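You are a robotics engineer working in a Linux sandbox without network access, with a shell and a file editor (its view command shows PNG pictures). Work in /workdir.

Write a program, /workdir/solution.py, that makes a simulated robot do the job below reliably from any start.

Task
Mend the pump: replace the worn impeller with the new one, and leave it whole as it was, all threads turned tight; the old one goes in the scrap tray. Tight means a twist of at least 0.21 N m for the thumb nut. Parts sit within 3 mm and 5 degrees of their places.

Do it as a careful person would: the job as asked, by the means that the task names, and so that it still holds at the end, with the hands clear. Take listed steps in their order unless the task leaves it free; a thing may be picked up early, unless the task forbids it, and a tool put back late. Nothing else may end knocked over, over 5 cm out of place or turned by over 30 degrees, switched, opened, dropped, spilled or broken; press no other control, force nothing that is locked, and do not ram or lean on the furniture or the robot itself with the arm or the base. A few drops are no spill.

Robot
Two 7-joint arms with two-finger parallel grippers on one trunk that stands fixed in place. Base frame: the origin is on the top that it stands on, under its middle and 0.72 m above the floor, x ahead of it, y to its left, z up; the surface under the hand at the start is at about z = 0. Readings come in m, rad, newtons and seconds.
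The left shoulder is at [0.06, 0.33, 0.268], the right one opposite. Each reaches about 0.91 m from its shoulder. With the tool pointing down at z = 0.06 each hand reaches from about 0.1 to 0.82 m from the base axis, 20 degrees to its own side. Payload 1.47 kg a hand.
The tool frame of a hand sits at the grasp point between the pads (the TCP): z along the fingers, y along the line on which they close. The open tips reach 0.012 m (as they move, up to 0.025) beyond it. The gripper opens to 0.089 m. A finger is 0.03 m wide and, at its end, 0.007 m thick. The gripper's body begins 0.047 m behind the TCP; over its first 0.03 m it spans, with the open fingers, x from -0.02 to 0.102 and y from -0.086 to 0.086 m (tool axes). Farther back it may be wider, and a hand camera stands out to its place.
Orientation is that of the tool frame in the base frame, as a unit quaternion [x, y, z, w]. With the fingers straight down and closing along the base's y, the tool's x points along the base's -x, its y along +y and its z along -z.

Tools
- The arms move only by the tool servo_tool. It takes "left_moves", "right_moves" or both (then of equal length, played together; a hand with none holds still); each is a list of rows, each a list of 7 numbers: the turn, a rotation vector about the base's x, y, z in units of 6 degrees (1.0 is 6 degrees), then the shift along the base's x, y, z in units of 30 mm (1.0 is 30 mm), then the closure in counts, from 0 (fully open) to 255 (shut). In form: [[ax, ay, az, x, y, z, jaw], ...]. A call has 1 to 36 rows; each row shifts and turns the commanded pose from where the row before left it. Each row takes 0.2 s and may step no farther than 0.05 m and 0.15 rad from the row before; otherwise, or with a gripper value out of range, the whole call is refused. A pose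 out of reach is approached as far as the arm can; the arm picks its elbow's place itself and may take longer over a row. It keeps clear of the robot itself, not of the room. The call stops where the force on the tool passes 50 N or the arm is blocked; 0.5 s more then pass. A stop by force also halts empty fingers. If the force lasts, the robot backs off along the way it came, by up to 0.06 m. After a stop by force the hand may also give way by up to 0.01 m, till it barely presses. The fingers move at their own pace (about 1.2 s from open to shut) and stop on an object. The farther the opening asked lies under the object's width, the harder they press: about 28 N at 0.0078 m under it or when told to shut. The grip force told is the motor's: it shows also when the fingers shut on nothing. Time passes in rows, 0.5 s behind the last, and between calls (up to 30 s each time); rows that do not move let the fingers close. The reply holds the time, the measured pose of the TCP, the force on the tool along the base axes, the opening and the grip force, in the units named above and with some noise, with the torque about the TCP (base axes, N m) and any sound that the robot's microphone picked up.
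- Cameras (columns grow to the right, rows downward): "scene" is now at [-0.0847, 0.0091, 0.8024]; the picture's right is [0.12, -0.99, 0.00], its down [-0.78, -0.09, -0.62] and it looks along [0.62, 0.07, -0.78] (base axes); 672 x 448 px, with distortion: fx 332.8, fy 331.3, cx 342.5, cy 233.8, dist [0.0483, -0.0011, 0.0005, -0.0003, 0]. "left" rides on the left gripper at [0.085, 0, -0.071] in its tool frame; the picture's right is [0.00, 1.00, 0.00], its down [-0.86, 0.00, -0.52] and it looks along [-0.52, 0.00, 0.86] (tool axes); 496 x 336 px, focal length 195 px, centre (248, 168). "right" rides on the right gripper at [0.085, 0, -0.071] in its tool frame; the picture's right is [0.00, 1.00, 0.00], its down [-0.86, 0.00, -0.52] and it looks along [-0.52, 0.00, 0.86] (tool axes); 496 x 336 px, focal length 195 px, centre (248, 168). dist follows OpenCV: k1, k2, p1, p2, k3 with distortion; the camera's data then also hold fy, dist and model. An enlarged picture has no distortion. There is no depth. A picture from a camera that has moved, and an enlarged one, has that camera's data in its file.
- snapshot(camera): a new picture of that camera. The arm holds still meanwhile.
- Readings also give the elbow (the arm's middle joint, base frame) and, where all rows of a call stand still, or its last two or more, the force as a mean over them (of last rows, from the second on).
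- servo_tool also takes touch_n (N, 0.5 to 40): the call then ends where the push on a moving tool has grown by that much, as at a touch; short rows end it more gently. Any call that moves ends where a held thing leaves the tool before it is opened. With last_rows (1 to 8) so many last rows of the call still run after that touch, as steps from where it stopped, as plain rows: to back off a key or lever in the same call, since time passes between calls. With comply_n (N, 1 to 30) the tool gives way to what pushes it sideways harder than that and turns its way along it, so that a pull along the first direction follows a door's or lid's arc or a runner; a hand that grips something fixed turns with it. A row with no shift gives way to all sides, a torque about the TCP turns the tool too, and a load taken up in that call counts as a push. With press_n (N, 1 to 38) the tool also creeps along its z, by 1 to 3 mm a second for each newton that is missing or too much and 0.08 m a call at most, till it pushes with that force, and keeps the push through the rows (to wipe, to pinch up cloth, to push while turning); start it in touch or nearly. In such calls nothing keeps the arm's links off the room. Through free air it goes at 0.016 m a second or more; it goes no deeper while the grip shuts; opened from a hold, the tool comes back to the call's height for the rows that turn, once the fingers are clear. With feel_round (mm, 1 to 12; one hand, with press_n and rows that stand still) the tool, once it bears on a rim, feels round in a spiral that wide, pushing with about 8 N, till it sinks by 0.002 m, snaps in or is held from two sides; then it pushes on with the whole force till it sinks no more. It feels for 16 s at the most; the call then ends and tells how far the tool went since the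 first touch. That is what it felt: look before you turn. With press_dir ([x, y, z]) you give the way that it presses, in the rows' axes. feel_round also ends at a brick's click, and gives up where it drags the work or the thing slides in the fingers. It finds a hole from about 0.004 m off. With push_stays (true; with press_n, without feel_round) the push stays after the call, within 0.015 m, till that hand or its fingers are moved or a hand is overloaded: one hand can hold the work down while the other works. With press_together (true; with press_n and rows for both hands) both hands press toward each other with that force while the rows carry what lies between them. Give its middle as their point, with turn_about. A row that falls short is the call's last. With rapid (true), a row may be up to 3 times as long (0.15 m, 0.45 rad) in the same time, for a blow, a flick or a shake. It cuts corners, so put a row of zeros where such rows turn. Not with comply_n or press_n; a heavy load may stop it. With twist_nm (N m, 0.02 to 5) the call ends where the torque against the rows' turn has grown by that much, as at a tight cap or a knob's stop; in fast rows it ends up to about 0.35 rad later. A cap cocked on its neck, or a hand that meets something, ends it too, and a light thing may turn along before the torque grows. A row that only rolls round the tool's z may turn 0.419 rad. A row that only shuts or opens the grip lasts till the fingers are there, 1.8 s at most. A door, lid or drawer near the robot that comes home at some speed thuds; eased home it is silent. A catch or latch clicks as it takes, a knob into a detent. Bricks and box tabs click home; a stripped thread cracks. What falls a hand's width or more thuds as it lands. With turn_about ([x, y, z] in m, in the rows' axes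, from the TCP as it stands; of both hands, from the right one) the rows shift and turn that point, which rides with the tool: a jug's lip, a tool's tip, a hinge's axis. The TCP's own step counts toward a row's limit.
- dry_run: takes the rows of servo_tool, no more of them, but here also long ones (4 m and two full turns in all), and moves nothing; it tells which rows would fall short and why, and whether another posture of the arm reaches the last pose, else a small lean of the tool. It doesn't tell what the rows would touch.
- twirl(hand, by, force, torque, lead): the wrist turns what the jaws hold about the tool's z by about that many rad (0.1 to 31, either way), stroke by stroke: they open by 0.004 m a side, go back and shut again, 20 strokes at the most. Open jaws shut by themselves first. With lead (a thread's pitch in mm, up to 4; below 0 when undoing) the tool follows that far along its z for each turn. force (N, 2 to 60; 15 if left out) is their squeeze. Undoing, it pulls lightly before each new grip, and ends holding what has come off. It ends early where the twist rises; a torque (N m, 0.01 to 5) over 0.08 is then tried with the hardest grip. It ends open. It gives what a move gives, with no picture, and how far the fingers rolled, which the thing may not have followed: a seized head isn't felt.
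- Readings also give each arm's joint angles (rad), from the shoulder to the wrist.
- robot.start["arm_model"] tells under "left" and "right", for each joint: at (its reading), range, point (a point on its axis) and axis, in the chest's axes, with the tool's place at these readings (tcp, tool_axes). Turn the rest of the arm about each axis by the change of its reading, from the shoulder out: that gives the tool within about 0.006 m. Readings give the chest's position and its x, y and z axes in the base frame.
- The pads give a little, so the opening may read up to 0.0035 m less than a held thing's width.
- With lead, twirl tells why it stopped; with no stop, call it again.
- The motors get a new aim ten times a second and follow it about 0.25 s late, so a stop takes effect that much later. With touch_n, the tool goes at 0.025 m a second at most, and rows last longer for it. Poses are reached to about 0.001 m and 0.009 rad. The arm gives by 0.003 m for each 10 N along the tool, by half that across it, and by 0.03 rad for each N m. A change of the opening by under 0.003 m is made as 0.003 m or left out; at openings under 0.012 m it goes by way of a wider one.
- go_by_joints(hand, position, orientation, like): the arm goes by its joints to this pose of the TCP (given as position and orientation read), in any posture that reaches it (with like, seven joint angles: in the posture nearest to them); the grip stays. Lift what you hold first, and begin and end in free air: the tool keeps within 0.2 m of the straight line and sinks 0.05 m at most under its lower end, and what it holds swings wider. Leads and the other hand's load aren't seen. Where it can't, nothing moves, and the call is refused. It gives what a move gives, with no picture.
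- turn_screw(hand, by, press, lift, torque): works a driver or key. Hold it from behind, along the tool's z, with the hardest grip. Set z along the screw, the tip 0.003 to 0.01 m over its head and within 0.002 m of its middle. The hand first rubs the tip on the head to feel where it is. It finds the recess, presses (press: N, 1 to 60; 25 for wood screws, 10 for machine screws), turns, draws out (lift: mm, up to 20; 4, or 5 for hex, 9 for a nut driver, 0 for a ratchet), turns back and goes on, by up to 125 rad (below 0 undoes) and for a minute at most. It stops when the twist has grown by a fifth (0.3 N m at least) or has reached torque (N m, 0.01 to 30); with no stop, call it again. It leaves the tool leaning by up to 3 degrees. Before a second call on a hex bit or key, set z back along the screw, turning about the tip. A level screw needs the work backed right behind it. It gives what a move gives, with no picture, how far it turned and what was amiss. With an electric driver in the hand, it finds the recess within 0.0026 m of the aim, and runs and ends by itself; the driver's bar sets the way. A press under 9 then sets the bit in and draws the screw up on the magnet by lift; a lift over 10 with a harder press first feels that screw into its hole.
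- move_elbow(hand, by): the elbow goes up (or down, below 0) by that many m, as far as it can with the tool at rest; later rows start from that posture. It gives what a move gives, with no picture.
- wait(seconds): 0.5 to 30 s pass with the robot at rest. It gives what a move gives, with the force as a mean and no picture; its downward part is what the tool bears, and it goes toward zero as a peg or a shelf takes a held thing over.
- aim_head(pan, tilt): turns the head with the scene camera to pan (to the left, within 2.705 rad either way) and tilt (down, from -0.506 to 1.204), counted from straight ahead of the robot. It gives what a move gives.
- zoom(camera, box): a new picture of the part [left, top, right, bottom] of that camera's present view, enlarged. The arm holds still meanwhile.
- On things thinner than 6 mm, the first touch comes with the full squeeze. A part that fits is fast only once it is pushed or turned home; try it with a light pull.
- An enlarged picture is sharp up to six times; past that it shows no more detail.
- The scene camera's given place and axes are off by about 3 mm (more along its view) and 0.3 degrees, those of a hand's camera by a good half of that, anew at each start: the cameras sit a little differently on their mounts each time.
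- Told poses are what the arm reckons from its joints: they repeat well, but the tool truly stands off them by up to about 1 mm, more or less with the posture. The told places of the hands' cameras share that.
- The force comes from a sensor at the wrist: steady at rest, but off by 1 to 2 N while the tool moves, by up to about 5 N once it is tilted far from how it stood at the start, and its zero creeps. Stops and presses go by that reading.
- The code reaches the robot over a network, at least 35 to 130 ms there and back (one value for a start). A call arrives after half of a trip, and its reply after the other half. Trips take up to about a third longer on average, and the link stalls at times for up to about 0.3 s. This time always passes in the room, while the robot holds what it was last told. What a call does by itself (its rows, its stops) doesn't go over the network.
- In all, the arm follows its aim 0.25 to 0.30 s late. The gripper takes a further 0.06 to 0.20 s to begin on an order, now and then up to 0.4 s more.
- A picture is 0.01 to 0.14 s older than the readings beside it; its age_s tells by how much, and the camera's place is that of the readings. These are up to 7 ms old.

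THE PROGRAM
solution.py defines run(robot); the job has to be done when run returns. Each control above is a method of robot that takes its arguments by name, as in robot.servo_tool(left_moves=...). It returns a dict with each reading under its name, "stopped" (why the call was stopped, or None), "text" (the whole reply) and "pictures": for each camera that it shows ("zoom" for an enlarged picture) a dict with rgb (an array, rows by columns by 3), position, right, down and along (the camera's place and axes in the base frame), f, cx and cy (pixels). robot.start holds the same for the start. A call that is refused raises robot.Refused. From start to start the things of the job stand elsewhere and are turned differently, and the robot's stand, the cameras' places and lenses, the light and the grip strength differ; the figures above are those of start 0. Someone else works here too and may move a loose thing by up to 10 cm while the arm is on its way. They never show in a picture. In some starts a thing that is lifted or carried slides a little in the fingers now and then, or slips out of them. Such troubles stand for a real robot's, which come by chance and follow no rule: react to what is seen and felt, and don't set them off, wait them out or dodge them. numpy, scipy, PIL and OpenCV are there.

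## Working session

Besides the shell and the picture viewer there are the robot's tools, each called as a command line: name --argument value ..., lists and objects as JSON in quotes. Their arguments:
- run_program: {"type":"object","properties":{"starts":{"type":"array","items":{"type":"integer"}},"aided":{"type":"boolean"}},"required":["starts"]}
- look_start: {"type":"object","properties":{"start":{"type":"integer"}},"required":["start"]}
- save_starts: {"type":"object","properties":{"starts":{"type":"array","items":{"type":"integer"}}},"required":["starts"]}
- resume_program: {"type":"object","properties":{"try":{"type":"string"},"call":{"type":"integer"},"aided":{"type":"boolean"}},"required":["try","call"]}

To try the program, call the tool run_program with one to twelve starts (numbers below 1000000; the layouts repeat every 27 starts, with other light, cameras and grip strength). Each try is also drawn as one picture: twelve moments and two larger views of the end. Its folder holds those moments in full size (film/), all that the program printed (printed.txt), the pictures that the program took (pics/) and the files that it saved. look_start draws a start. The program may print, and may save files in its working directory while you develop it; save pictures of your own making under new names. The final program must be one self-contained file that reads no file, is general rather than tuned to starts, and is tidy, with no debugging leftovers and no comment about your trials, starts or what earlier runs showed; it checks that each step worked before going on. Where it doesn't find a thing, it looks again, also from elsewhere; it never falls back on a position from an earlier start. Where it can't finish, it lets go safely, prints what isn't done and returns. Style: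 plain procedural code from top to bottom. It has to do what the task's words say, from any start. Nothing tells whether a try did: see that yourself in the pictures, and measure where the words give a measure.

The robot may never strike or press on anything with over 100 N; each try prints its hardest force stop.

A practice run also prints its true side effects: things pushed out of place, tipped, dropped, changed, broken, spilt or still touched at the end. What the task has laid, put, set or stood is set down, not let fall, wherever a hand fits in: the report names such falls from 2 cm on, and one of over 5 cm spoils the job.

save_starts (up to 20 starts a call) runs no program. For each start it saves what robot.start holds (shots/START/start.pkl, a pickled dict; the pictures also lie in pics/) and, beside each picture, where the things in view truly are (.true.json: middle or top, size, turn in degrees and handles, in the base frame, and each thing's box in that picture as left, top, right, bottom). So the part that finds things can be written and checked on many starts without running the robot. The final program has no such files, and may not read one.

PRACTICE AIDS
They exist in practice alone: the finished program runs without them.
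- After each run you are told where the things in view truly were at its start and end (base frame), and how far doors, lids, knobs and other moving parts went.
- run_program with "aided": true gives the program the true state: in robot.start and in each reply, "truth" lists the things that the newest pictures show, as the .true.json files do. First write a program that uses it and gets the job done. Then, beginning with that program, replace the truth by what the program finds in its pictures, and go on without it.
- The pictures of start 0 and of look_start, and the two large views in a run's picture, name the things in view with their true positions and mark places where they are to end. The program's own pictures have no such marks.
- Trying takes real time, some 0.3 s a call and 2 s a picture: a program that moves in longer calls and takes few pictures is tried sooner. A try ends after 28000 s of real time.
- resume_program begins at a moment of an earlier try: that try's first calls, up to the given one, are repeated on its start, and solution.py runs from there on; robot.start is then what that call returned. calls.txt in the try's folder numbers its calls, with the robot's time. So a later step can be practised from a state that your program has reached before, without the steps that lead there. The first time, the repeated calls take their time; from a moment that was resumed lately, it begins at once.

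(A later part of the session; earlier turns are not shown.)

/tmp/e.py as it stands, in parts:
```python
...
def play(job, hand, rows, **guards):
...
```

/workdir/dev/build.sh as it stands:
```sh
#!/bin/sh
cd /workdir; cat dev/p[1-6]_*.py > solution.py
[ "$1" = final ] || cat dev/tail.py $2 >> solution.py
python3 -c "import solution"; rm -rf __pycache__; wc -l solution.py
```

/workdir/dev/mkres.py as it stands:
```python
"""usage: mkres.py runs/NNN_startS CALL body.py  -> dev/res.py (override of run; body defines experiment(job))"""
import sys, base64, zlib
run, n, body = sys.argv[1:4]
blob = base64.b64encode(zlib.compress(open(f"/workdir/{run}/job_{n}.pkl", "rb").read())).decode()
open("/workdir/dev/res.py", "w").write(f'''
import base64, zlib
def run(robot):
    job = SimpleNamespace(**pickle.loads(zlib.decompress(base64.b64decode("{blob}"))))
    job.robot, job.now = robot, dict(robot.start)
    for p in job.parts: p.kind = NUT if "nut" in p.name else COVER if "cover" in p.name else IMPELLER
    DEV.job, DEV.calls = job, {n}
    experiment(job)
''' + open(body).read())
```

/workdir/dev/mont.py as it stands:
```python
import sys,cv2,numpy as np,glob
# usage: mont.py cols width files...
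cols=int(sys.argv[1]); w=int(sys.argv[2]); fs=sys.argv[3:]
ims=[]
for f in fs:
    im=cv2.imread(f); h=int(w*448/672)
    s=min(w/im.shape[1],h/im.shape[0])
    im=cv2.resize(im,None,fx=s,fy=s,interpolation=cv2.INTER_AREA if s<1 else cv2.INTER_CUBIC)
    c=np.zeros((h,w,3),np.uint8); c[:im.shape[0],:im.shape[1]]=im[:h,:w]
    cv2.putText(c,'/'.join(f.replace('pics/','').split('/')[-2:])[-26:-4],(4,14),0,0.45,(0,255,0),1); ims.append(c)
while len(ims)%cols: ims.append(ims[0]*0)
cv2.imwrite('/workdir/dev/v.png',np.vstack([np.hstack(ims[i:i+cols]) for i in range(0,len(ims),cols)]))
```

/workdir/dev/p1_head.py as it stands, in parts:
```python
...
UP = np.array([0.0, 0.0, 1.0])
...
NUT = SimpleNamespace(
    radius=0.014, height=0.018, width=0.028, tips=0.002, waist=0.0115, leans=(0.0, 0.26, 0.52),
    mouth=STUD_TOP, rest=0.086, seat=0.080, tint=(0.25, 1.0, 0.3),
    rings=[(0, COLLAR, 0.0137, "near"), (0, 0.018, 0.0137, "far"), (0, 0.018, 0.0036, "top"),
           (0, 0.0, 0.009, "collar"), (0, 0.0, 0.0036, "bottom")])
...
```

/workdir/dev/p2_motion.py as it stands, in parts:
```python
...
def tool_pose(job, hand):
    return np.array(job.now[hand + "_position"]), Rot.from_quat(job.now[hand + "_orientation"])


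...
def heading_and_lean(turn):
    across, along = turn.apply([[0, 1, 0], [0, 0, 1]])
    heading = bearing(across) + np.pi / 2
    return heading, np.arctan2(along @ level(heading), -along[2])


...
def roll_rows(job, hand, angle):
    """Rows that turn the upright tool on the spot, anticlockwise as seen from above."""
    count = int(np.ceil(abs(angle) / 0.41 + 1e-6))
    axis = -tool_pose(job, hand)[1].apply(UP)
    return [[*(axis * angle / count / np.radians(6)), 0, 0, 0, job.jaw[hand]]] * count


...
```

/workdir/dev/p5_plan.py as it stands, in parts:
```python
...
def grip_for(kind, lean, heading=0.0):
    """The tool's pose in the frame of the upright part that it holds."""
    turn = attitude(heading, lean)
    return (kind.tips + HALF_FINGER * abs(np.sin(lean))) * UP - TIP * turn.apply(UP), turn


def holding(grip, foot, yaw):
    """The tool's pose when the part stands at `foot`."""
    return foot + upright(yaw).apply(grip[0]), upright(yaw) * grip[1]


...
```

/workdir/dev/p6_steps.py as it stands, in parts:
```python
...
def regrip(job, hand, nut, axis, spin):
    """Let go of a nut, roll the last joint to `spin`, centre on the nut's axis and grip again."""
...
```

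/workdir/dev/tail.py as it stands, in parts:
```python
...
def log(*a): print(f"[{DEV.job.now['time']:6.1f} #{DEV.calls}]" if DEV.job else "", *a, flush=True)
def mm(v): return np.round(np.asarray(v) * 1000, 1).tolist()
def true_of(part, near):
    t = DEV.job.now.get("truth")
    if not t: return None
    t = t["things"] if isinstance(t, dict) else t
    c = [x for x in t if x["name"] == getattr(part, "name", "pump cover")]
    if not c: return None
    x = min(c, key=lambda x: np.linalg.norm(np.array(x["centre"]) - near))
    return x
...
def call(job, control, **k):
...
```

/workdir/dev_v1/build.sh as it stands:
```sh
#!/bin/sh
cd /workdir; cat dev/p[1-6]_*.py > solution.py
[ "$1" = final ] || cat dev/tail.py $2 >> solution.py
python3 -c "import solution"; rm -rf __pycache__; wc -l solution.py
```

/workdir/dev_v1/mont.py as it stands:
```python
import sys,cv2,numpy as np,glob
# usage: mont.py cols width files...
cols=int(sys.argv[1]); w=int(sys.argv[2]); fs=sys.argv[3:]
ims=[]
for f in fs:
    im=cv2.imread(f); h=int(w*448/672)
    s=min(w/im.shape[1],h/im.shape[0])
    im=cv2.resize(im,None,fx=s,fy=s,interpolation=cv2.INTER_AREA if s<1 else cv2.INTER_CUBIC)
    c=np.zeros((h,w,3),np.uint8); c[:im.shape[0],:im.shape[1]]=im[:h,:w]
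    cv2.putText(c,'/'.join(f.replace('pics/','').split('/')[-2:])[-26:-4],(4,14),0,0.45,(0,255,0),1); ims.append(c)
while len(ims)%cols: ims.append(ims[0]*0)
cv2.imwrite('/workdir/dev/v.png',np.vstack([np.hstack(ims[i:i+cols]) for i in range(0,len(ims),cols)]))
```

```bash
cd /workdir; cat runs/023_start118/log.txt | cut -c1-400 | head -50; cat runs/023_start118/printed.txt | cut -c1-300
```

```text
The start [482.7, 59.1, 107.6] hd -0.574 [-1.5, -1.1, 1.3] [-0.04, 0.07, -0.08] 0.0281 28.0
[ 832.6 #405] start [0.661, 0.26, -0.094, 2.086, 0.028, 0.792, -0.023] [0.162, 0.257, 0.5381]
[ 835.7 #406] twirl 0.32 stops so far: 1, the hardest at 101 N | stopped: the force on the tool passed its limit at 101 N (the readings are from after the stop); the commanded pose is now the measured one | fingers rolled: 0.0 | strokes: 1
[ 835.7 #406] time: 835.7
left_position: [0.4817, 0.06, 0.1054]
left_orientation: [0.943, -0.333, 0.001, -0.005]
left_contact_force: [-2.4, -0.2, 2.4]
left_moment: [-0.01, -0.1, 0.04]
left_gripper_width: 0.0275
left_grip_force: 27.9
left_joint angles: [0.651, 0.262, -0.08, 2.087, 0.014, 0.794, -0.115]
left_elbow: [0.1629, 0.257, 0.5371]
right_position: [-0.0851, -0.6489, 0.4606]
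right_orientation: [-0.539, 0.842, -0.001, -0.001]
right_contact_force: [0.1, -0.3, 0.1]
right_moment: [0.05, 0.03, 0.01]
right_gripper_width: 0.0887
right_grip_force: 0.0
right_joint angles: [-1.506, -0.365, -0.351, 1.7, -0.126, 1.78, 0.138]
right_elbow: [0.0381, -0.2729, 0.5589]
chest position: [0.0, 0.0, 0.268]
chest axes: [[1.0, 0.0, 0.0], [0.0, 1.0, 0.0], [0.0, 0.0, 1.0]]
head pan, tilt: [0.173, 0.845]
stops so far: 1, the hardest at 101 N
stopped: the force on the tool passed its limit at 101 N (the readings are from after the stop); the commanded pose is now the measured one
fingers rolled: 0.0
strokes: 1
The after [481.7, 60.0, 105.4] hd -0.679 [-2.4, -0.2, 2.4] [-0.01, -0.1, 0.04] 0.0275 27.9
[ 835.7 #406] after [0.651, 0.262, -0.08, 2.087, 0.014, 0.794, -0.115] [0.1629, 0.257, 0.5371]
```

```bash
cd /workdir; cat > /tmp/b.py <<'E'
def show(job, tag, hand="left"):
    call(job, "wait", seconds=0.5); n = dict(job.now); call(job, "snapshot", camera=hand)
    x = true_of(job.nuts[1], tool_pose(job, hand)[0])
    log(tag, mm(n[hand+"_position"]), "hd", round(np.degrees(heading_and_lean(tool_pose(job,hand)[1])[0]),1), n[hand+"_contact_force"], n[hand+"_moment"][2], n[hand+"_gripper_width"], n[hand+"_grip_force"], "nut yaw", x["yaw"], x["foot_top_z"])
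def experiment(job):
    hand = job.hand = "left"; job.jaw[hand] = 255; nut = job.nuts[1]
    show(job, "start")
    axis = holding(grip_for(NUT, 0.0), nut.seat, 0.0)[0] + 0.004 * UP
    regrip(job, hand, nut, axis, 0.0); show(job, "regripped")
    r = call(job, "twirl", hand=hand, by=4.0, force=30, lead=1.0, torque=0.32)
    show(job, "after twirl")
    regrip(job, hand, nut, axis, 0.0); show(job, "regripped")
    for k in range(10):
        play(job, hand, roll_rows(job, hand, -0.03)); show(job, "cw")
    regrip(job, hand, nut, axis, 0.0); show(job, "regripped")
    for k in range(26):
        play(job, hand, roll_rows(job, hand, 0.03 if k < 10 else 0.1)); show(job, "ccw")
    regrip(job, hand, nut, axis, 1.0); show(job, "regripped")
    for k in range(26):
        play(job, hand, roll_rows(job, hand, -0.1)); show(job, "cw")
E
python3 dev/mkres.py runs/022_start118 405 /tmp/b.py; dev/build.sh x dev/res.py
```

```text
1589 solution.py
```

resume_program --try "022_start118" --call 464 --aided true

```text
start 118: the program ran to its end; ended at 989 s after 215 calls; force stops 0; side effects: tp nut1 is still touched; picture: runs/024_start118/film.png
truly, at the start (base frame, m): new impeller middle [0.752, 0.2, 0.02], turned -113.0 degrees; pump cover middle [0.55, 0.06, 0.09], turned 180.0 degrees; thumb nut middle [0.618, 0.06, 0.089], turned 180.0 degrees; thumb nut middle [0.482, 0.06, 0.089], turned 180.0 degrees; scrap top [0.77, -0.06, 0.004], turned 180.0 degrees; leaflet middle [0.662, -0.273, 0.133], turned 179.0 degrees
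truly, at the end (base frame, m): pump cover middle [0.551, 0.059, 0.09], turned 180.0 degrees; thumb nut middle [0.618, 0.06, 0.089], turned -164.0 degrees; thumb nut middle [0.482, 0.06, 0.089], turned -54.0 degrees; worn impeller middle [0.775, -0.059, 0.024], turned -108.0 degrees; scrap top [0.77, -0.06, 0.004], turned 180.0 degrees; scrap tray middle [0.77, -0.06, 0.018], turned 180.0 degrees; leaflet middle [0.662, -0.273, 0.133], turned 179.0 degrees
```

```bash
cd /workdir; cat runs/024_start118/log.txt | cut -c15-200
```

```text
start [482.7, 59.1, 107.6] hd -32.9 [-0.7, -2.1, 0.6] 0.07 0.0281 28.2 nut yaw -32.0 [0.08, 0.098]
regripped [483.3, 59.1, 111.1] hd -31.2 [0.7, -0.1, 0.1] 0.0 0.0281 28.2 nut yaw -32.0 [0.08, 0.098]
twirl 0.32 fingers rolled: 0.454 | strokes: 2 | stopped: the twist at the wrist rose to the torque asked for
after twirl [482.9, 58.2, 110.9] hd -62.3 [0.3, 0.1, 0.2] 0.0 0.0423 0.0 nut yaw -48.0 [0.08, 0.098]
regripped [482.3, 59.7, 110.7] hd -32.8 [-1.3, -1.2, 0.7] -0.16 0.0273 27.4 nut yaw -48.0 [0.08, 0.098]
cw [482.5, 59.6, 110.7] hd -34.1 [-1.4, -3.2, 0.2] 0.03 0.0273 28.3 nut yaw -48.0 [0.08, 0.098]
cw [482.5, 59.7, 110.7] hd -35.7 [0.0, -3.0, 0.0] 0.11 0.0273 28.3 nut yaw -49.0 [0.08, 0.098]
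cw [482.5, 59.6, 110.7] hd -37.4 [0.9, -3.5, -0.2] 0.31 0.0273 28.0 nut yaw -50.0 [0.08, 0.098]
cw [482.5, 59.7, 110.7] hd -39.2 [-1.5, -3.5, -0.1] 0.28 0.0273 27.9 nut yaw -51.0 [0.08, 0.098]
cw [482.5, 59.6, 110.7] hd -40.7 [-0.1, -4.2, 0.2] 0.39 0.0273 27.6 nut yaw -52.0 [0.08, 0.098]
cw [482.4, 59.7, 110.7] hd -42.3 [-0.3, -3.2, 0.1] 0.31 0.0275 28.5 nut yaw -52.0 [0.08, 0.098]
cw [482.4, 59.6, 110.7] hd -44.4 [0.1, -3.7, 0.0] 0.31 0.0275 28.0 nut yaw -52.0 [0.08, 0.098]
cw [482.2, 59.6, 110.6] hd -46.2 [-1.4, -3.1, 0.2] 0.03 0.0275 28.0 nut yaw -52.0 [0.08, 0.098]
cw [482.0, 59.7, 110.6] hd -48.2 [-0.1, -2.8, 0.0] 0.17 0.0281 27.9 nut yaw -53.0 [0.08, 0.098]
cw [482.1, 59.6, 110.5] hd -49.8 [-1.5, -3.1, 0.4] 0.04 0.0281 27.8 nut yaw -53.0 [0.08, 0.098]
regripped [482.8, 59.2, 111.5] hd -32.9 [-0.4, -1.4, 0.3] -0.16 0.0275 27.9 nut yaw -53.0 [0.08, 0.098]
ccw [482.7, 59.3, 111.5] hd -31.2 [1.5, -2.5, -0.1] -0.31 0.0275 27.8 nut yaw -51.0 [0.08, 0.098]
ccw [482.6, 59.5, 111.5] hd -29.4 [1.0, -2.9, 0.1] -0.08 0.0275 27.5 nut yaw -51.0 [0.08, 0.098]
ccw [482.7, 59.4, 111.5] hd -27.7 [-2.3, -0.4, 1.1] -0.09 0.0275 27.8 nut yaw -50.0 [0.08, 0.098]
ccw [482.7, 59.4, 111.5] hd -25.8 [0.1, 0.3, 0.4] -0.07 0.0275 27.9 nut yaw -50.0 [0.08, 0.098]
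ccw [482.7, 59.4, 111.5] hd -24.5 [0.4, 0.4, 0.1] -0.22 0.0281 28.1 nut yaw -50.0 [0.08, 0.098]
ccw [482.7, 59.5, 111.4] hd -22.6 [0.5, -0.1, 0.0] -0.22 0.0281 28.0 nut yaw -50.0 [0.08, 0.098]
ccw [482.8, 59.5, 111.4] hd -20.7 [0.2, 0.1, -0.2] -0.2 0.0281 27.4 nut yaw -49.0 [0.08, 0.098]
ccw [482.8, 59.5, 111.3] hd -19.0 [0.0, 0.0, 0.1] 0.03 0.0281 27.6 nut yaw -49.0 [0.08, 0.098]
ccw [482.8, 59.5, 111.3] hd -17.2 [0.1, -0.3, 0.3] -0.06 0.0281 27.5 nut yaw -49.0 [0.08, 0.098]
ccw [482.8, 59.5, 111.3] hd -15.7 [0.3, 0.1, -0.1] -0.1 0.0281 27.7 nut yaw -49.0 [0.08, 0.098]
ccw [482.9, 59.6, 111.2] hd -9.8 [0.0, 0.0, 0.1] 0.08 0.0275 28.2 nut yaw -49.0 [0.08, 0.098]
ccw [482.9, 59.7, 111.2] hd -4.4 [0.4, -0.4, -0.2] -0.21 0.0273 27.9 nut yaw -49.0 [0.08, 0.098]
ccw [482.9, 59.8, 111.2] hd 1.3 [0.0, 0.8, -0.1] 0.01 0.0273 28.0 nut yaw -44.0 [0.08, 0.098]
ccw [482.9, 59.9, 111.2] hd 7.2 [0.3, 0.4, 0.0] 0.03 0.0273 28.0 nut yaw -39.0 [0.08, 0.098]
ccw [482.9, 60.0, 111.2] hd 12.9 [1.2, -0.1, 0.0] -0.06 0.0273 27.8 nut yaw -33.0 [0.08, 0.098]
ccw [482.8, 60.0, 111.2] hd 18.6 [-0.3, 0.3, 0.3] 0.08 0.0273 28.3 nut yaw -27.0 [0.08, 0.098]
ccw [482.6, 60.2, 111.2] hd 24.6 [0.0, -0.1, 1.2] -0.06 0.0273 27.7 nut yaw -21.0 [0.08, 0.098]
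ccw [482.6, 60.3, 111.2] hd 30.3 [-1.0, 0.7, 0.6] 0.01 0.0273 27.2 nut yaw -16.0 [0.08, 0.098]
ccw [482.5, 60.3, 111.2] hd 36.1 [-0.1, 0.4, 0.2] -0.02 0.0273 27.9 nut yaw -10.0 [0.08, 0.098]
ccw [482.5, 60.4, 111.2] hd 42.1 [0.1, 0.3, 0.4] 0.0 0.0273 28.2 nut yaw -4.0 [0.08, 0.098]
ccw [482.4, 60.4, 111.2] hd 47.6 [-1.4, 2.3, 0.9] -0.03 0.0273 27.9 nut yaw 2.0 [0.08, 0.098]
ccw [482.4, 60.5, 111.3] hd 53.5 [-1.4, 2.3, 1.1] -0.04 0.0273 28.2 nut yaw 8.0 [0.08, 0.098]
ccw [482.3, 60.6, 111.3] hd 59.1 [-1.3, 2.3, 1.2] -0.04 0.0273 27.9 nut yaw 13.0 [0.08, 0.098]
ccw [482.2, 60.6, 111.3] hd 65.0 [-1.5, 2.4, 1.1] -0.03 0.0273 28.1 nut yaw 19.0 [0.08, 0.098]
ccw [482.2, 60.6, 111.3] hd 70.7 [-1.2, 2.3, 1.1] -0.03 0.0273 27.7 nut yaw 25.0 [0.08, 0.098]
ccw [482.1, 60.6, 111.3] hd 76.3 [-3.5, 2.5, 1.7] -0.04 0.0273 27.7 nut yaw 30.0 [0.08, 0.098]
regripped [482.9, 60.3, 111.6] hd 28.4 [-1.3, 2.1, 0.8] 0.0 0.0281 27.9 nut yaw 30.0 [0.08, 0.098]
cw [483.0, 60.2, 111.5] hd 22.6 [-2.3, -0.1, 0.7] 0.02 0.0281 28.1 nut yaw 25.0 [0.08, 0.098]
cw [482.9, 60.1, 111.5] hd 17.2 [-3.3, 0.0, 1.0] -0.02 0.0281 27.8 nut yaw 19.0 [0.08, 0.098]
cw [483.0, 60.0, 111.4] hd 11.4 [-3.6, -0.1, 0.9] 0.01 0.0281 27.5 nut yaw 14.0 [0.08, 0.098]
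cw [483.0, 60.0, 111.4] hd 5.6 [-3.7, 0.8, 0.9] -0.01 0.0281 27.8 nut yaw 8.0 [0.08, 0.098]
cw [483.1, 60.0, 111.4] hd -0.2 [-4.1, 0.7, 0.9] -0.02 0.0281 28.1 nut yaw 2.0 [0.08, 0.098]
cw [483.0, 59.9, 111.4] hd -6.1 [-3.8, 0.8, 1.1] -0.01 0.0281 27.8 nut yaw -4.0 [0.08, 0.098]
cw [483.1, 59.9, 111.4] hd -11.6 [-4.1, 0.7, 1.1] -0.02 0.0281 27.6 nut yaw -9.0 [0.08, 0.098]
cw [483.0, 59.7, 111.4] hd -17.4 [-3.5, 1.2, 1.3] 0.05 0.0281 28.0 nut yaw -15.0 [0.08, 0.098]
cw [483.2, 59.4, 111.4] hd -22.8 [-3.5, 0.6, 0.7] 0.09 0.0281 27.7 nut yaw -20.0 [0.08, 0.098]
cw [483.3, 59.3, 111.4] hd -28.7 [-3.4, 0.4, 0.9] 0.01 0.0281 27.9 nut yaw -26.0 [0.08, 0.098]
cw [483.7, 58.9, 111.5] hd -34.4 [0.3, -2.5, 0.0] 0.02 0.0275 28.2 nut yaw -29.0 [0.08, 0.098]
cw [483.4, 58.9, 111.5] hd -40.4 [-0.7, -2.6, 0.0] 0.05 0.0275 27.7 nut yaw -30.0 [0.08, 0.098]
cw [483.6, 58.6, 111.5] hd -46.0 [-0.5, -3.2, 0.2] 0.15 0.0273 27.9 nut yaw -32.0 [0.08, 0.098]
cw [483.4, 58.5, 111.5] hd -51.5 [-2.5, -3.5, 0.4] 0.02 0.0273 27.8 nut yaw -37.0 [0.08, 0.098]
cw [483.3, 58.4, 111.5] hd -57.0 [-2.0, -3.0, 0.1] 0.22 0.0273 28.3 nut yaw -42.0 [0.08, 0.098]
cw [483.2, 58.1, 111.6] hd -62.9 [-2.0, -2.5, 0.2] 0.36 0.0273 28.0 nut yaw -46.0 [0.08, 0.098]
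cw [483.0, 58.2, 111.6] hd -68.3 [-2.5, -3.2, 0.4] 0.28 0.0273 28.4 nut yaw -50.0 [0.08, 0.098]
cw [482.8, 58.4, 111.6] hd -74.2 [-2.7, -2.3, 0.4] 0.25 0.0275 28.1 nut yaw -53.0 [0.08, 0.098]
cw [482.1, 59.2, 111.3] hd -80.1 [-2.7, -2.1, 0.9] 0.15 0.0281 27.9 nut yaw -53.0 [0.08, 0.098]
cw [482.1, 59.0, 111.2] hd -85.9 [-3.6, -2.8, 0.7] 0.09 0.0281 27.8 nut yaw -53.0 [0.08, 0.098]
cw [482.0, 59.3, 111.1] hd 268.1 [-5.0, -0.6, 1.7] -0.01 0.0275 27.7 nut yaw -53.0 [0.08, 0.098]
cw [482.0, 59.4, 111.0] hd 262.5 [-4.6, -2.3, 1.0] 0.21 0.0273 27.6 nut yaw -54.0 [0.08, 0.098]
cw [481.8, 58.8, 111.0] hd 257.2 [-3.8, -2.5, 0.4] 0.32 0.0275 27.9 nut yaw -54.0 [0.08, 0.098]
cw [482.1, 59.8, 111.0] hd 251.4 [-4.7, -0.5, 1.9] 0.28 0.0275 27.9 nut yaw -54.0 [0.08, 0.098]
cw [482.4, 60.6, 110.7] hd 245.5 [-4.4, 0.8, 1.9] 0.09 0.0281 28.0 nut yaw -54.0 [0.08, 0.098]
cw [482.7, 60.9, 110.7] hd 239.6 [-2.6, 0.2, 0.4] 0.12 0.0275 27.7 nut yaw -54.0 [0.08, 0.098]
```

```bash
cd /workdir; cat > /tmp/b.py <<'E'
def show(job, tag, hand="left"):
    call(job, "wait", seconds=0.5); n = dict(job.now); call(job, "snapshot", camera=hand)
    x = true_of(job.nuts[1], tool_pose(job, hand)[0])
    log(tag, mm(n[hand+"_position"]), n[hand+"_contact_force"], n[hand+"_gripper_width"], "nut yaw", x["yaw"], x["foot_top_z"])
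def experiment(job):
    hand = job.hand = "left"; job.jaw[hand] = 255; nut = job.nuts[1]
    axis = holding(grip_for(NUT, 0.0), nut.seat, 0.0)[0] + 0.004 * UP
    for t in (0.21, 0.21, 0.26, 0.32, 0.32, 0.36, 0.4, 0.4, 0.45, 0.5, 0.6, 0.7, 0.85):
        regrip(job, hand, nut, axis, 0.0)
        r = call(job, "twirl", hand=hand, by=4.0, force=30, lead=1.0, torque=t)
        show(job, "after twirl")
E
python3 dev/mkres.py runs/022_start118 405 /tmp/b.py; dev/build.sh x dev/res.py
```

```text
1580 solution.py
```

resume_program --try "022_start118" --call 464 --aided true

```text
start 118: the program ran to its end; ended at 1127 s after 91 calls; force stops 0; side effects: none; picture: runs/025_start118/film.png
truly, at the start (base frame, m): new impeller middle [0.752, 0.2, 0.02], turned -113.0 degrees; pump cover middle [0.55, 0.06, 0.09], turned 180.0 degrees; thumb nut middle [0.618, 0.06, 0.089], turned 180.0 degrees; thumb nut middle [0.482, 0.06, 0.089], turned 180.0 degrees; scrap top [0.77, -0.06, 0.004], turned 180.0 degrees; leaflet middle [0.662, -0.273, 0.133], turned 179.0 degrees
truly, at the end (base frame, m): new impeller middle [0.55, 0.06, 0.072], turned -108.0 degrees; pump cover middle [0.551, 0.059, 0.09], turned 180.0 degrees; thumb nut middle [0.618, 0.06, 0.089], turned -164.0 degrees; thumb nut middle [0.482, 0.06, 0.089], turned -60.0 degrees; worn impeller middle [0.775, -0.059, 0.024], turned -108.0 degrees; scrap top [0.77, -0.06, 0.004], turned 180.0 degrees; scrap tray middle [0.77, -0.06, 0.018], turned 180.0 degrees; leaflet middle [0.662, -0.273, 0.133], turned 179.0 degrees
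```

```bash
cd /workdir; cat runs/025_start118/log.txt | cut -c15-260
```

```text
twirl 0.21 fingers rolled: 0.157 | strokes: 2 | stopped: the twist at the wrist rose to the torque asked for
after twirl [482.8, 59.1, 110.9] [0.1, 0.2, 0.1] 0.0423 nut yaw -41.0 [0.08, 0.098]
twirl 0.21 fingers rolled: 0.524 | strokes: 2 | stopped: the twist at the wrist rose to the torque asked for
after twirl [482.8, 59.6, 111.2] [0.4, 0.0, -0.2] 0.0415 nut yaw -52.0 [0.08, 0.098]
twirl 0.26 fingers rolled: 0.017 | strokes: 2 | stopped: the twist at the wrist rose to the torque asked for
after twirl [483.1, 59.3, 111.0] [0.4, -0.1, 0.2] 0.0412 nut yaw -53.0 [0.08, 0.098]
twirl 0.32 fingers rolled: 1.012 | strokes: 4 | stopped: the twist at the wrist rose to the torque asked for
after twirl [481.8, 58.9, 110.7] [0.1, 0.0, 0.1] 0.0412 nut yaw -54.0 [0.08, 0.098]
twirl 0.32 fingers rolled: 0.017 | strokes: 2 | stopped: the twist at the wrist rose to the torque asked for
after twirl [482.7, 59.2, 111.1] [0.1, -0.1, 0.2] 0.0412 nut yaw -54.0 [0.08, 0.098]
twirl 0.36 fingers rolled: 0.017 | strokes: 2 | stopped: the twist at the wrist rose to the torque asked for
after twirl [483.3, 58.8, 110.8] [0.3, -0.1, 0.2] 0.0412 nut yaw -54.0 [0.08, 0.098]
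twirl 0.4 fingers rolled: 0.017 | strokes: 2 | stopped: the twist at the wrist rose to the torque asked for
after twirl [482.7, 59.1, 111.6] [0.2, 0.2, -0.2] 0.0412 nut yaw -54.0 [0.08, 0.098]
twirl 0.4 fingers rolled: 0.017 | strokes: 2 | stopped: the twist at the wrist rose to the torque asked for
after twirl [482.0, 59.8, 111.2] [0.3, 0.3, 0.3] 0.0412 nut yaw -54.0 [0.08, 0.098]
twirl 0.45 fingers rolled: 0.017 | strokes: 2 | stopped: the twist at the wrist rose to the torque asked for
after twirl [482.9, 59.4, 110.8] [0.2, -0.3, 0.2] 0.0412 nut yaw -55.0 [0.08, 0.098]
twirl 0.5 fingers rolled: 3.997 | strokes: 4
after twirl [482.1, 59.7, 111.1] [0.3, 0.0, 0.2] 0.0415 nut yaw -56.0 [0.08, 0.098]
twirl 0.6 fingers rolled: 3.997 | strokes: 4
after twirl [481.8, 59.7, 111.0] [0.5, -0.3, 0.2] 0.042 nut yaw -57.0 [0.08, 0.098]
twirl 0.7 fingers rolled: 3.997 | strokes: 3
after twirl [481.8, 60.3, 110.8] [0.4, 0.0, 0.1] 0.0415 nut yaw -59.0 [0.08, 0.098]
twirl 0.85 fingers rolled: 3.997 | strokes: 3
after twirl [481.1, 61.3, 110.1] [0.4, -0.1, 0.1] 0.042 nut yaw -60.0 [0.08, 0.098]
```

```bash
cd /workdir; grep -v "dry:" runs/022_start123/log.txt | awk '/== scrap/,0' | grep -v "elbow\|snapshot" | cut -c1-230 | head -50; echo; grep -v "dry:" runs/022_start114/log.txt | awk '/== refit new/,/== refit pump/' | grep -v "elbow\|snapshot" | cut -c1-200
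```

```text
[ 330.8 #176] == scrap worn impeller dry runs 19
[ 339.7 #181]   choose_grasp ('worn impeller', ('right', [0.79, 0.0]))
[ 347.1 #183]   look worn impeller v011 at [360.9, -205.8, 52.0] moved [0.1, -0.6] share 0.94 
[ 363.1 #194]    stop {} stopped in row 5 (right hand): the held thing left the tool; the commanded pose is now the measured one [378.2, -241.3, 166.4] [0.1, -0.2, 0.2] 0.02 0.0 
Setback: the worn impeller slipped out of the fingers
[ 372.1 #200]   spot_part ('worn impeller', 0.1, [351.2, -454.3, 0.0])
[ 383.5 #208]   lying worn impeller ['v013', 'v014'] cpu 18 ([369.1, -207.3, 91.0], 'tilt 60 share 0.48', '')
[ 406.3 #212]   lying worn impeller ['v015', 'v016'] cpu 18 ([369.1, -228.5, 106.2], 'tilt 49 share 0.47', '')
[ 406.3 #212]   lying worn impeller ['v017', 'v018'] cpu 24 ([358.7, -240.1, 57.1], 'tilt 37 share 0.39', '')
[ 442.6 #216]   lying worn impeller ['v019', 'v020'] cpu 16 ([331.3, -264.3, 11.3], 'tilt 84 share 0.75', '')
Setback: neither hand can get at the worn impeller
[ 470.4 #223]   spot_part ('worn impeller', -0.01, [334.3, -447.3, 0.0])
[ 481.4 #231]   lying worn impeller ['v022', 'v023'] cpu 15 ([357.3, -237.9, 59.7], 'tilt 43 share 0.54', '')
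[ 501.3 #235]   lying worn impeller ['v024', 'v025'] cpu 15 ([366.2, -230.9, 107.9], 'tilt 48 share 0.52', '')
[ 501.3 #235]   lying worn impeller ['v026', 'v027'] cpu 21 ([360.5, -237.3, 58.9], 'tilt 46 share 0.46', '')
[ 537.5 #239]   lying worn impeller ['v028', 'v029'] cpu 16 ([328.7, -264.2, 18.0], 'tilt 80 share 0.56', '')
Setback: neither hand can get at the worn impeller
[ 565.7 #246]   spot_part ('worn impeller', 0.09, [523.7, -468.2, 0.0])
[ 576.7 #254]   lying worn impeller ['v031', 'v032'] cpu 16 ([359.4, -237.8, 59.3], 'tilt 42 share 0.54', '')
[ 598.0 #258]   lying worn impeller ['v033', 'v034'] cpu 16 ([372.5, -203.6, 59.4], 'tilt 49 share 0.57', '')
[ 615.1 #260]   choose_righting ('right', 'heading', np.float64(2.02), 'leans', np.float64(0.85), np.float64(0.0), 'end', 0.0)
[ 619.5 #262]   look worn impeller v035 at [376.5, -205.9, 59.4] moved [4.0, -2.3] share 0.55 
[ 627.7 #266]    stop {'touch_n': 6}  [392.5, -255.0, 118.9] [-2.3, 0.7, 3.4] -0.17 0.04 
Setback: the fingers met something on the way to the worn impeller
[ 638.9 #272]   spot_part ('worn impeller', 0.04, [384.5, -377.6, 0.0])
[ 650.3 #280]   lying worn impeller ['v037', 'v038'] cpu 16 ([361.4, -213.4, 66.5], 'tilt 72 share 0.56', '')
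[ 676.6 #285]   choose_righting ('left', 'heading', np.float64(-2.2), 'leans', np.float64(-0.19), np.float64(1.07), 'end', 0.0)
[ 687.2 #288]   look worn impeller v039 at [358.0, -206.6, 66.5] moved [-3.4, 6.8] share 0.51 
[ 696.2 #294]    stop {'touch_n': 6}  [335.4, -248.8, 118.3] [0.4, 0.4, 0.0] 0.01 0.04 
Setback: the fingers met something on the way to the worn impeller
[ 714.6 #309]   spot_part ('worn impeller', 0.58, [382.4, -276.4, 0.0])
[ 731.9 #317]   lying worn impeller ['v041', 'v042'] cpu 17 ([361.7, -241.4, 57.2], 'tilt 34 share 0.53', '')
[ 753.9 #321]   lying worn impeller ['v043', 'v044'] cpu 19 ([370.5, -223.2, 101.2], 'tilt 46 share 0.53', '')
[ 753.9 #321]   lying worn impeller ['v045', 'v046'] cpu 29 ([365.6, -244.3, 53.7], 'tilt 35 share 0.48', '')
[ 790.1 #325]   lying worn impeller ['v047', 'v048'] cpu 16 ([338.0, -269.8, 9.8], 'tilt 87 share 0.58', '')
Setback: neither hand can get at the worn impeller
[ 818.1 #332]   spot_part ('worn impeller', 0.0, [335.0, -452.8, 0.0])
[ 829.4 #340]   lying worn impeller ['v050', 'v051'] cpu 16 ([357.5, -221.7, 60.3], 'tilt 83 share 0.53', '')
[ 850.5 #344]   lying worn impeller ['v052', 'v053'] cpu 16 ([361.2, -265.0, 41.3], 'tilt 71 share 0.47', '')
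[ 850.5 #344]   lying worn impeller ['v054', 'v055'] cpu 21 ([355.8, -230.9, 71.3], 'tilt 75 share 0.45', '')
[ 886.7 #348]   lying worn impeller ['v056', 'v057'] cpu 15 ([328.8, -264.3, 11.6], 'tilt 83 share 0.66', '')
Setback: neither hand can get at the worn impeller
[ 914.0 #355]   spot_part ('worn impeller', 0.08, [337.8, -441.3, 0.0])
[ 925.0 #363]   lying worn impeller ['v059', 'v060'] cpu 15 ([304.4, -200.1, 73.0], 'tilt 80 share 0.57', '')
[ 941.5 #365]   choose_righting ('right', 'heading', np.float64(-0.72), 'leans', np.float64(-0.32), np.float64(1.07), 'end', 0.0)
[ 946.7 #367]   look worn impeller v061 at [310.4, -200.0, 73.0] moved [6.0, 0.2] share 0.41 
Setback: the worn impeller does not lie as it seemed to
[ 946.7 #367] == withdraw dry runs 61
Not done: lay the worn impeller in the scrap tray; fit the new impeller; fit the cover; fit and tighten the first nut; fit and tighten the second nut

[ 371.2 #209] == refit new impeller dry runs 22
[ 372.8 #212]   choose_grasp ('new impeller', ('left', [-0.26, 0.0]))
[ 375.5 #214]   look new impeller v015 at [703.7, 89.5, 0.0] moved [2.9, 0.6] share 0.92 
[ 390.7 #224]   held new impeller v016 slid [1.2, -0.2, 0.0] [0. 0.] share 0.92 
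[ 394.4 #226]    stop {'touch_n': 4}  [550.6, 60.1, 120.5] [0.3, 0.1, 0.2] -0.01 0.0221 
[ 395.7 #227]    stop {'touch_n': 6}  [550.8, 60.5, 117.3] [2.9, -1.1, -4.6] 0.0 0.0221 
[ 397.4 #228]    stop {'touch_n': 8}  [550.9, 60.5, 117.3] [0.6, 0.2, 0.2] -0.01 0.0221 
[ 399.6 #229]    stop {'touch_n': 14}  [552.5, 59.7, 113.3] [2.9, -0.2, -1.1] -0.02 0.0221 
[ 403.1 #230]    stop {'touch_n': 25}  [554.2, 59.5, 105.2] [0.3, 0.1, -0.3] -0.02 0.0221 
[ 405.9 #231]    stop {'touch_n': 38}  [554.3, 59.5, 105.0] [-0.1, 0.3, -0.1] -0.01 0.0221 
[ 405.9 #231]   push_on ('new impeller', 'off seat', [4.1, -1.2, 3.8], [-0.1, 0.3, -0.1])
[ 409.4 #233]   let_go ('new impeller', [555.5, 58.7, 55.8])
[ 412.3 #236]   seated? v017 [551.4, 60.0, 60.7] share 0.65
Setback: the new impeller does not sit right
[ 420.5 #242]   spot_part ('new impeller', 0.58, [596.4, 5.9, 0.0])
[ 431.7 #250]   lying new impeller ['v019', 'v020'] cpu 8 ([551.2, 60.2, 66.4], 'tilt 4 share 0.76', '')
[ 441.3 #252]   choose_righting ('left', 'heading', np.float64(5.5), 'leans', np.float64(0.0), np.float64(0.0), 'end', 0.0)
[ 445.4 #254]   look new impeller v021 at [554.0, 58.3, 66.3] moved [0.6, -1.4] share 0.61 
[ 471.5 #268]    stop {'touch_n': 4}  [430.7, -69.2, 52.0] [0.2, 0.0, -0.5] 0.0 0.0221 
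[ 475.0 #270]   let_go ('new impeller', [430.7, -69.2, 3.5])
[ 481.3 #274]   spot_part ('new impeller', 1.15, [430.7, -69.2, 0.0])
[ 482.7 #277]   choose_grasp ('new impeller', ('left', [-0.26, 0.0]))
[ 487.6 #279]   look new impeller v023 at [429.2, -68.9, 0.0] moved [-1.5, 0.3] share 0.91 
[ 503.9 #290]   held new impeller v024 slid [0.1, -0.5, -0.0] [0. 0.] share 0.82 
[ 510.5 #293]    stop {'touch_n': 4}  [551.1, 59.6, 100.9] [-0.1, -0.1, 0.0] 0.0 0.0216 
[ 510.5 #293]   push_on ('new impeller', 'off seat', [-0.5, -0.1, 0.0], [-0.1, -0.1, 0.0])
[ 514.0 #295]   let_go ('new impeller', [550.9, 59.8, 52.0])
[ 517.0 #298]   seated? v025 [551.4, 59.7, 52.9] share 0.93
[ 517.0 #298] == refit pump cover dry runs 34
```

```bash
cd /workdir; ls runs/022_start123/*_lying.jpg | head -4; python3 dev/mont.py 3 420 $(ls runs/022_start123/*_lying.jpg | head -4) $(ls runs/022_start123/*_stand.jpg | tail -2)
```

```text
runs/022_start123/v013_lying.jpg
runs/022_start123/v014_lying.jpg
runs/022_start123/v015_lying.jpg
runs/022_start123/v016_lying.jpg
```

View /workdir/dev/v.png

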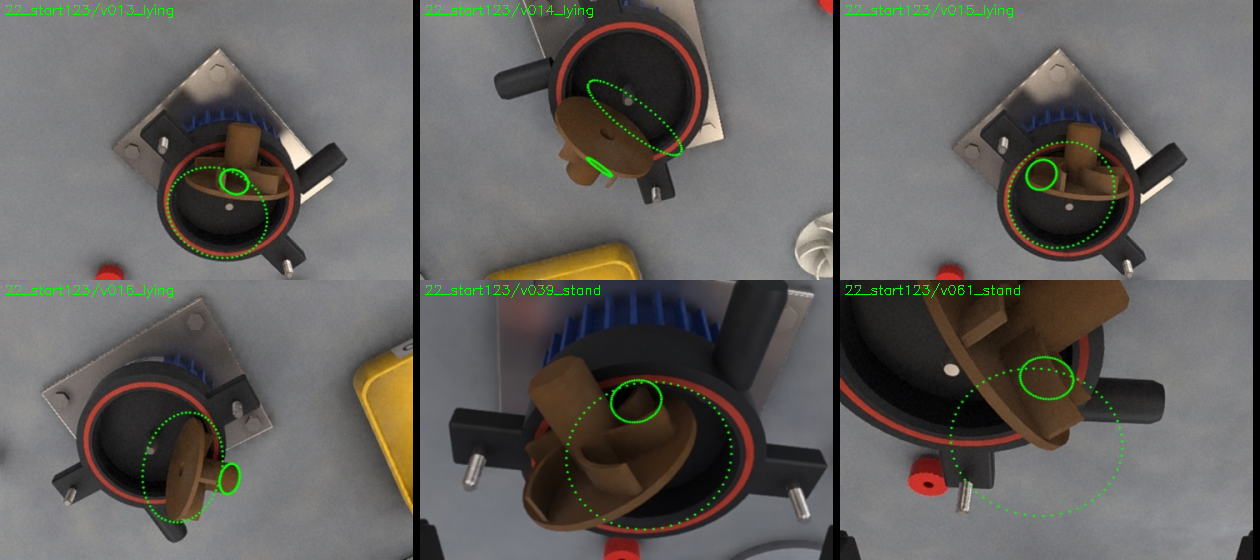

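```bash
cd /workdir; for s in 10 14 11 20 24; do echo "== $s"; grep -h "DROPPED\|true pump\|true worn\|true new" runs/021_start$s/log.txt | cut -c1-170 | tail -3; ls runs/021_start$s/*_case.pk | tail -2 | tr '\n' ' '; echo; done; python3 dev/mont.py 4 330 $(for s in 10 14 11 20 24; do ls runs/021_start$s/*_lying.jpg | tail -2; done)
```

```text
== 10
[1023.8 #519]    true new impeller [0.752, 0.2, 0.02] tilt 0 [0.0, 0.04]
[1023.8 #519]    true pump cover [0.483, 0.263, 0.018] tilt 180 [0.0, 0.036]
[1023.8 #519]    true worn impeller [0.55, 0.06, 0.072] tilt 0 [0.052, 0.092]
runs/021_start10/v116_case.pk runs/021_start10/v118_case.pk 
== 14
[1416.2 #708]    true new impeller [0.496, -0.266, 0.02] tilt 0 [0.0, 0.04]
[1416.2 #708]    true pump cover [0.418, -0.162, 0.018] tilt 180 [0.0, 0.036]
[1416.2 #708]    true worn impeller [0.29, -0.276, 0.072] tilt 0 [0.052, 0.092]
runs/021_start14/v162_case.pk runs/021_start14/v164_case.pk 
== 11
[1418.6 #701]    true new impeller [0.224, -0.006, 0.085] tilt 98 [0.047, 0.124]
[1418.6 #701]    true pump cover [0.385, -0.28, 0.018] tilt 0 [0.0, 0.036]
[1418.6 #701]    true worn impeller [0.26, 0.18, 0.024] tilt 0 [0.004, 0.044]
runs/021_start11/v147_case.pk runs/021_start11/v149_case.pk 
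== 20
[1286.1 #521]    true new impeller [0.096, 0.097, 0.02] tilt 0 [0.0, 0.04]
[1286.1 #521]    true pump cover [0.415, -0.218, 0.018] tilt 0 [0.0, 0.036]
[1286.1 #521]    true worn impeller [0.23, 0.077, 0.021] tilt 137 [-0.027, 0.069]
runs/021_start20/v105_case.pk runs/021_start20/v107_case.pk 
== 24
[1632.9 #927]    true new impeller [0.262, 0.405, 0.02] tilt 0 [0.0, 0.04]
[1632.9 #927]    true pump cover [0.28, -0.129, 0.018] tilt 0 [0.0, 0.036]
[1632.9 #927]    true worn impeller [0.425, 0.234, 0.019] tilt 126 [-0.032, 0.071]
runs/021_start24/v177_case.pk runs/021_start24/v179_case.pk 
```

View /workdir/dev/v.png

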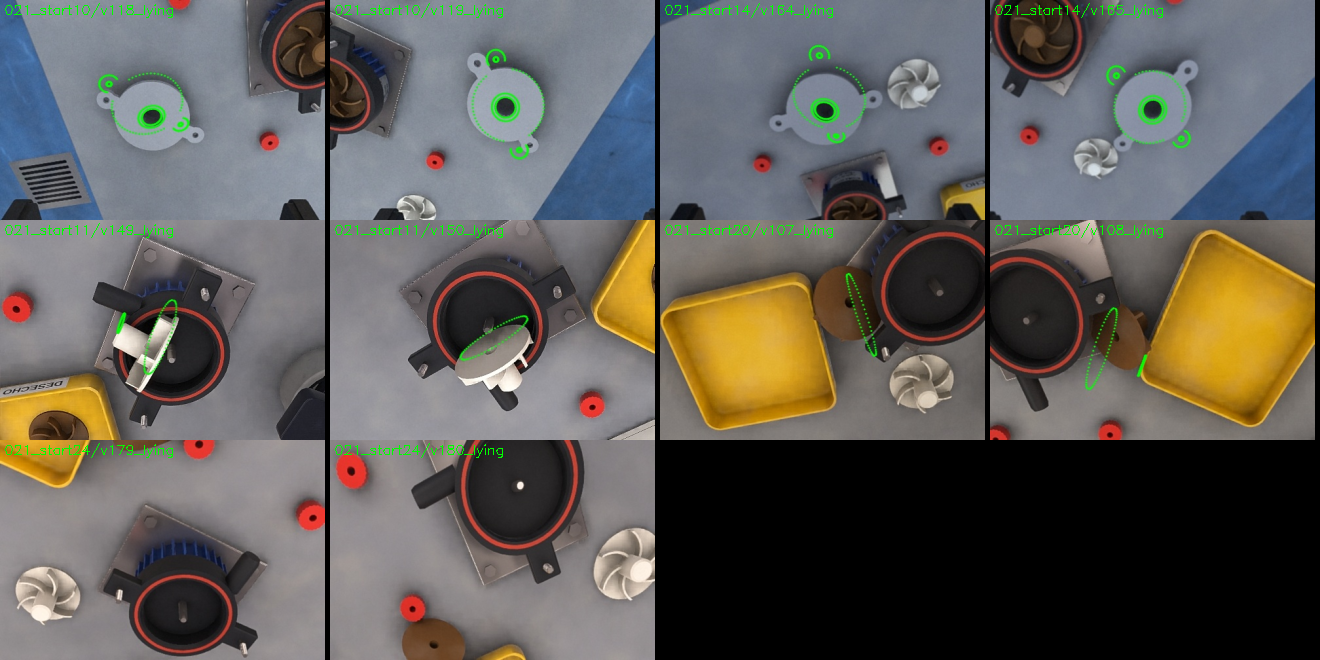

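```bash
cd /workdir; for d in runs/022_* runs/018_* runs/021_start{1,3,6,8}; do echo -n "$d: "; grep -v "dry:" $d/log.txt | awk '/held new impeller/{f=1; printf "[%s %s %s] ", $(NF-6), $(NF-5), $(NF-4); next} f&&/touch_n/{match($0,/touch_n.: [0-9]+/); a=substr($0,RSTART+10,RLENGTH-10); match($0,/\[[-0-9.]+, [-0-9.]+, [-0-9.]+\]/); printf "%s:%s ", a, substr($0,RSTART,RLENGTH)} /push_on/{if(f){match($0,/\[[-0-9.]+, [-0-9.]+, [-0-9.]+\]/); printf "=> %s  ", substr($0,RSTART,RLENGTH)}; f=0}'; echo; done | cut -c6-330
```

```text
022_start109: [[0.7, 0.5, -0.0]] 4:[450.1, 59.4, 122.5] 6:[449.6, 59.1, 100.0] => [-0.6, 0.1, 0.1]  
022_start111: [[0.1, -0.9, 0.0]] 4:[550.2, 60.1, 115.3] 6:[550.1, 60.1, 99.6] => [0.4, -0.3, 0.1]  
022_start114: [[1.2, -0.2, 0.0]] 4:[550.6, 60.1, 120.5] 6:[550.8, 60.5, 117.3] 8:[550.9, 60.5, 117.3] 14:[552.5, 59.7, 113.3] 25:[554.2, 59.5, 105.2] 38:[554.3, 59.5, 105.0] => [4.1, -1.2, 3.8]  [[0.1, -0.5, -0.0]] 4:[551.1, 59.6, 100.9] => [-0.5, -0.1, 0.0]  
022_start116: [[0.5, -0.6, -0.0]] 4:[449.3, 58.6, 100.1] => [-0.5, 0.5, 0.0]  
022_start118: [[-1.0, 1.2, 0.0]] 4:[551.9, 59.0, 116.2] 6:[552.1, 58.8, 116.0] 8:[552.3, 58.6, 113.7] 14:[552.2, 58.5, 112.5] 25:[552.4, 58.4, 109.5] 38:[552.1, 58.6, 96.0] => [0.1, -0.8, -5.2]  
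022_start119: [[-0.9, 0.6, -0.0]] 4:[188.0, 0.5, 121.9] 6:[188.3, 0.6, 100.0] => [1.4, -1.1, -0.8]  
022_start122: [[0.5, -0.3, 0.0]] 4:[290.0, -275.9, 99.7] => [-0.1, 0.1, -0.0]  
022_start123: 
022_start126: [[-0.5, -0.7, 0.0]] 4:[449.5, 60.1, 99.8] => [0.2, 1.1, -0.3]  
022_start128: [[0.3, -0.9, -0.0]] 4:[191.6, -2.0, 123.2] 6:[191.1, -1.8, 100.9] => [-0.4, -0.5, 0.3]  
022_start130: [[-0.1, -0.4, -0.0]] 4:[498.6, 60.7, 100.0] => [0.1, 0.6, -0.0]  
022_start134: [[0.5, -0.9, 0.0]] 4:[450.1, 59.0, 100.1] => [0.6, 0.3, 0.2]  
018_start0: [-0.9, 0.0] true] 4:[450.3, 58.9, 99.7] => [0.3, 0.5, -0.2]  
018_start12: [-0.6, 0.2] true] 4:[449.7, 60.0, 100.9] => [0.6, -0.3, -0.1]  
018_start7: [0.6, 0.6] true] 4:[310.7, 255.2, 115.9] 6:[311.1, 254.8, 101.0] => [1.1, -0.5, 0.2]  
021_start1: [-0.3, -0.2] true] 4:[450.5, 60.5, 109.5] 6:[450.5, 60.5, 109.5] 8:[450.4, 60.5, 109.5] 14:[450.5, 60.8, 107.0] 25:[450.7, 61.1, 97.1] => [0.0, 1.0, -3.8]  
021_start3: [1.1, 0.0] true] 4:[550.5, 61.1, 100.1] => [0.6, -0.1, -0.3]  
021_start6: [-0.9, -0.5] true] 4:[549.6, 58.5, 100.0] => [-0.5, -0.1, -0.1]  
021_start8: [0.5, 0.0] true] 4:[450.4, 60.1, 100.3] => [0.6, -0.1, 0.2]  
```

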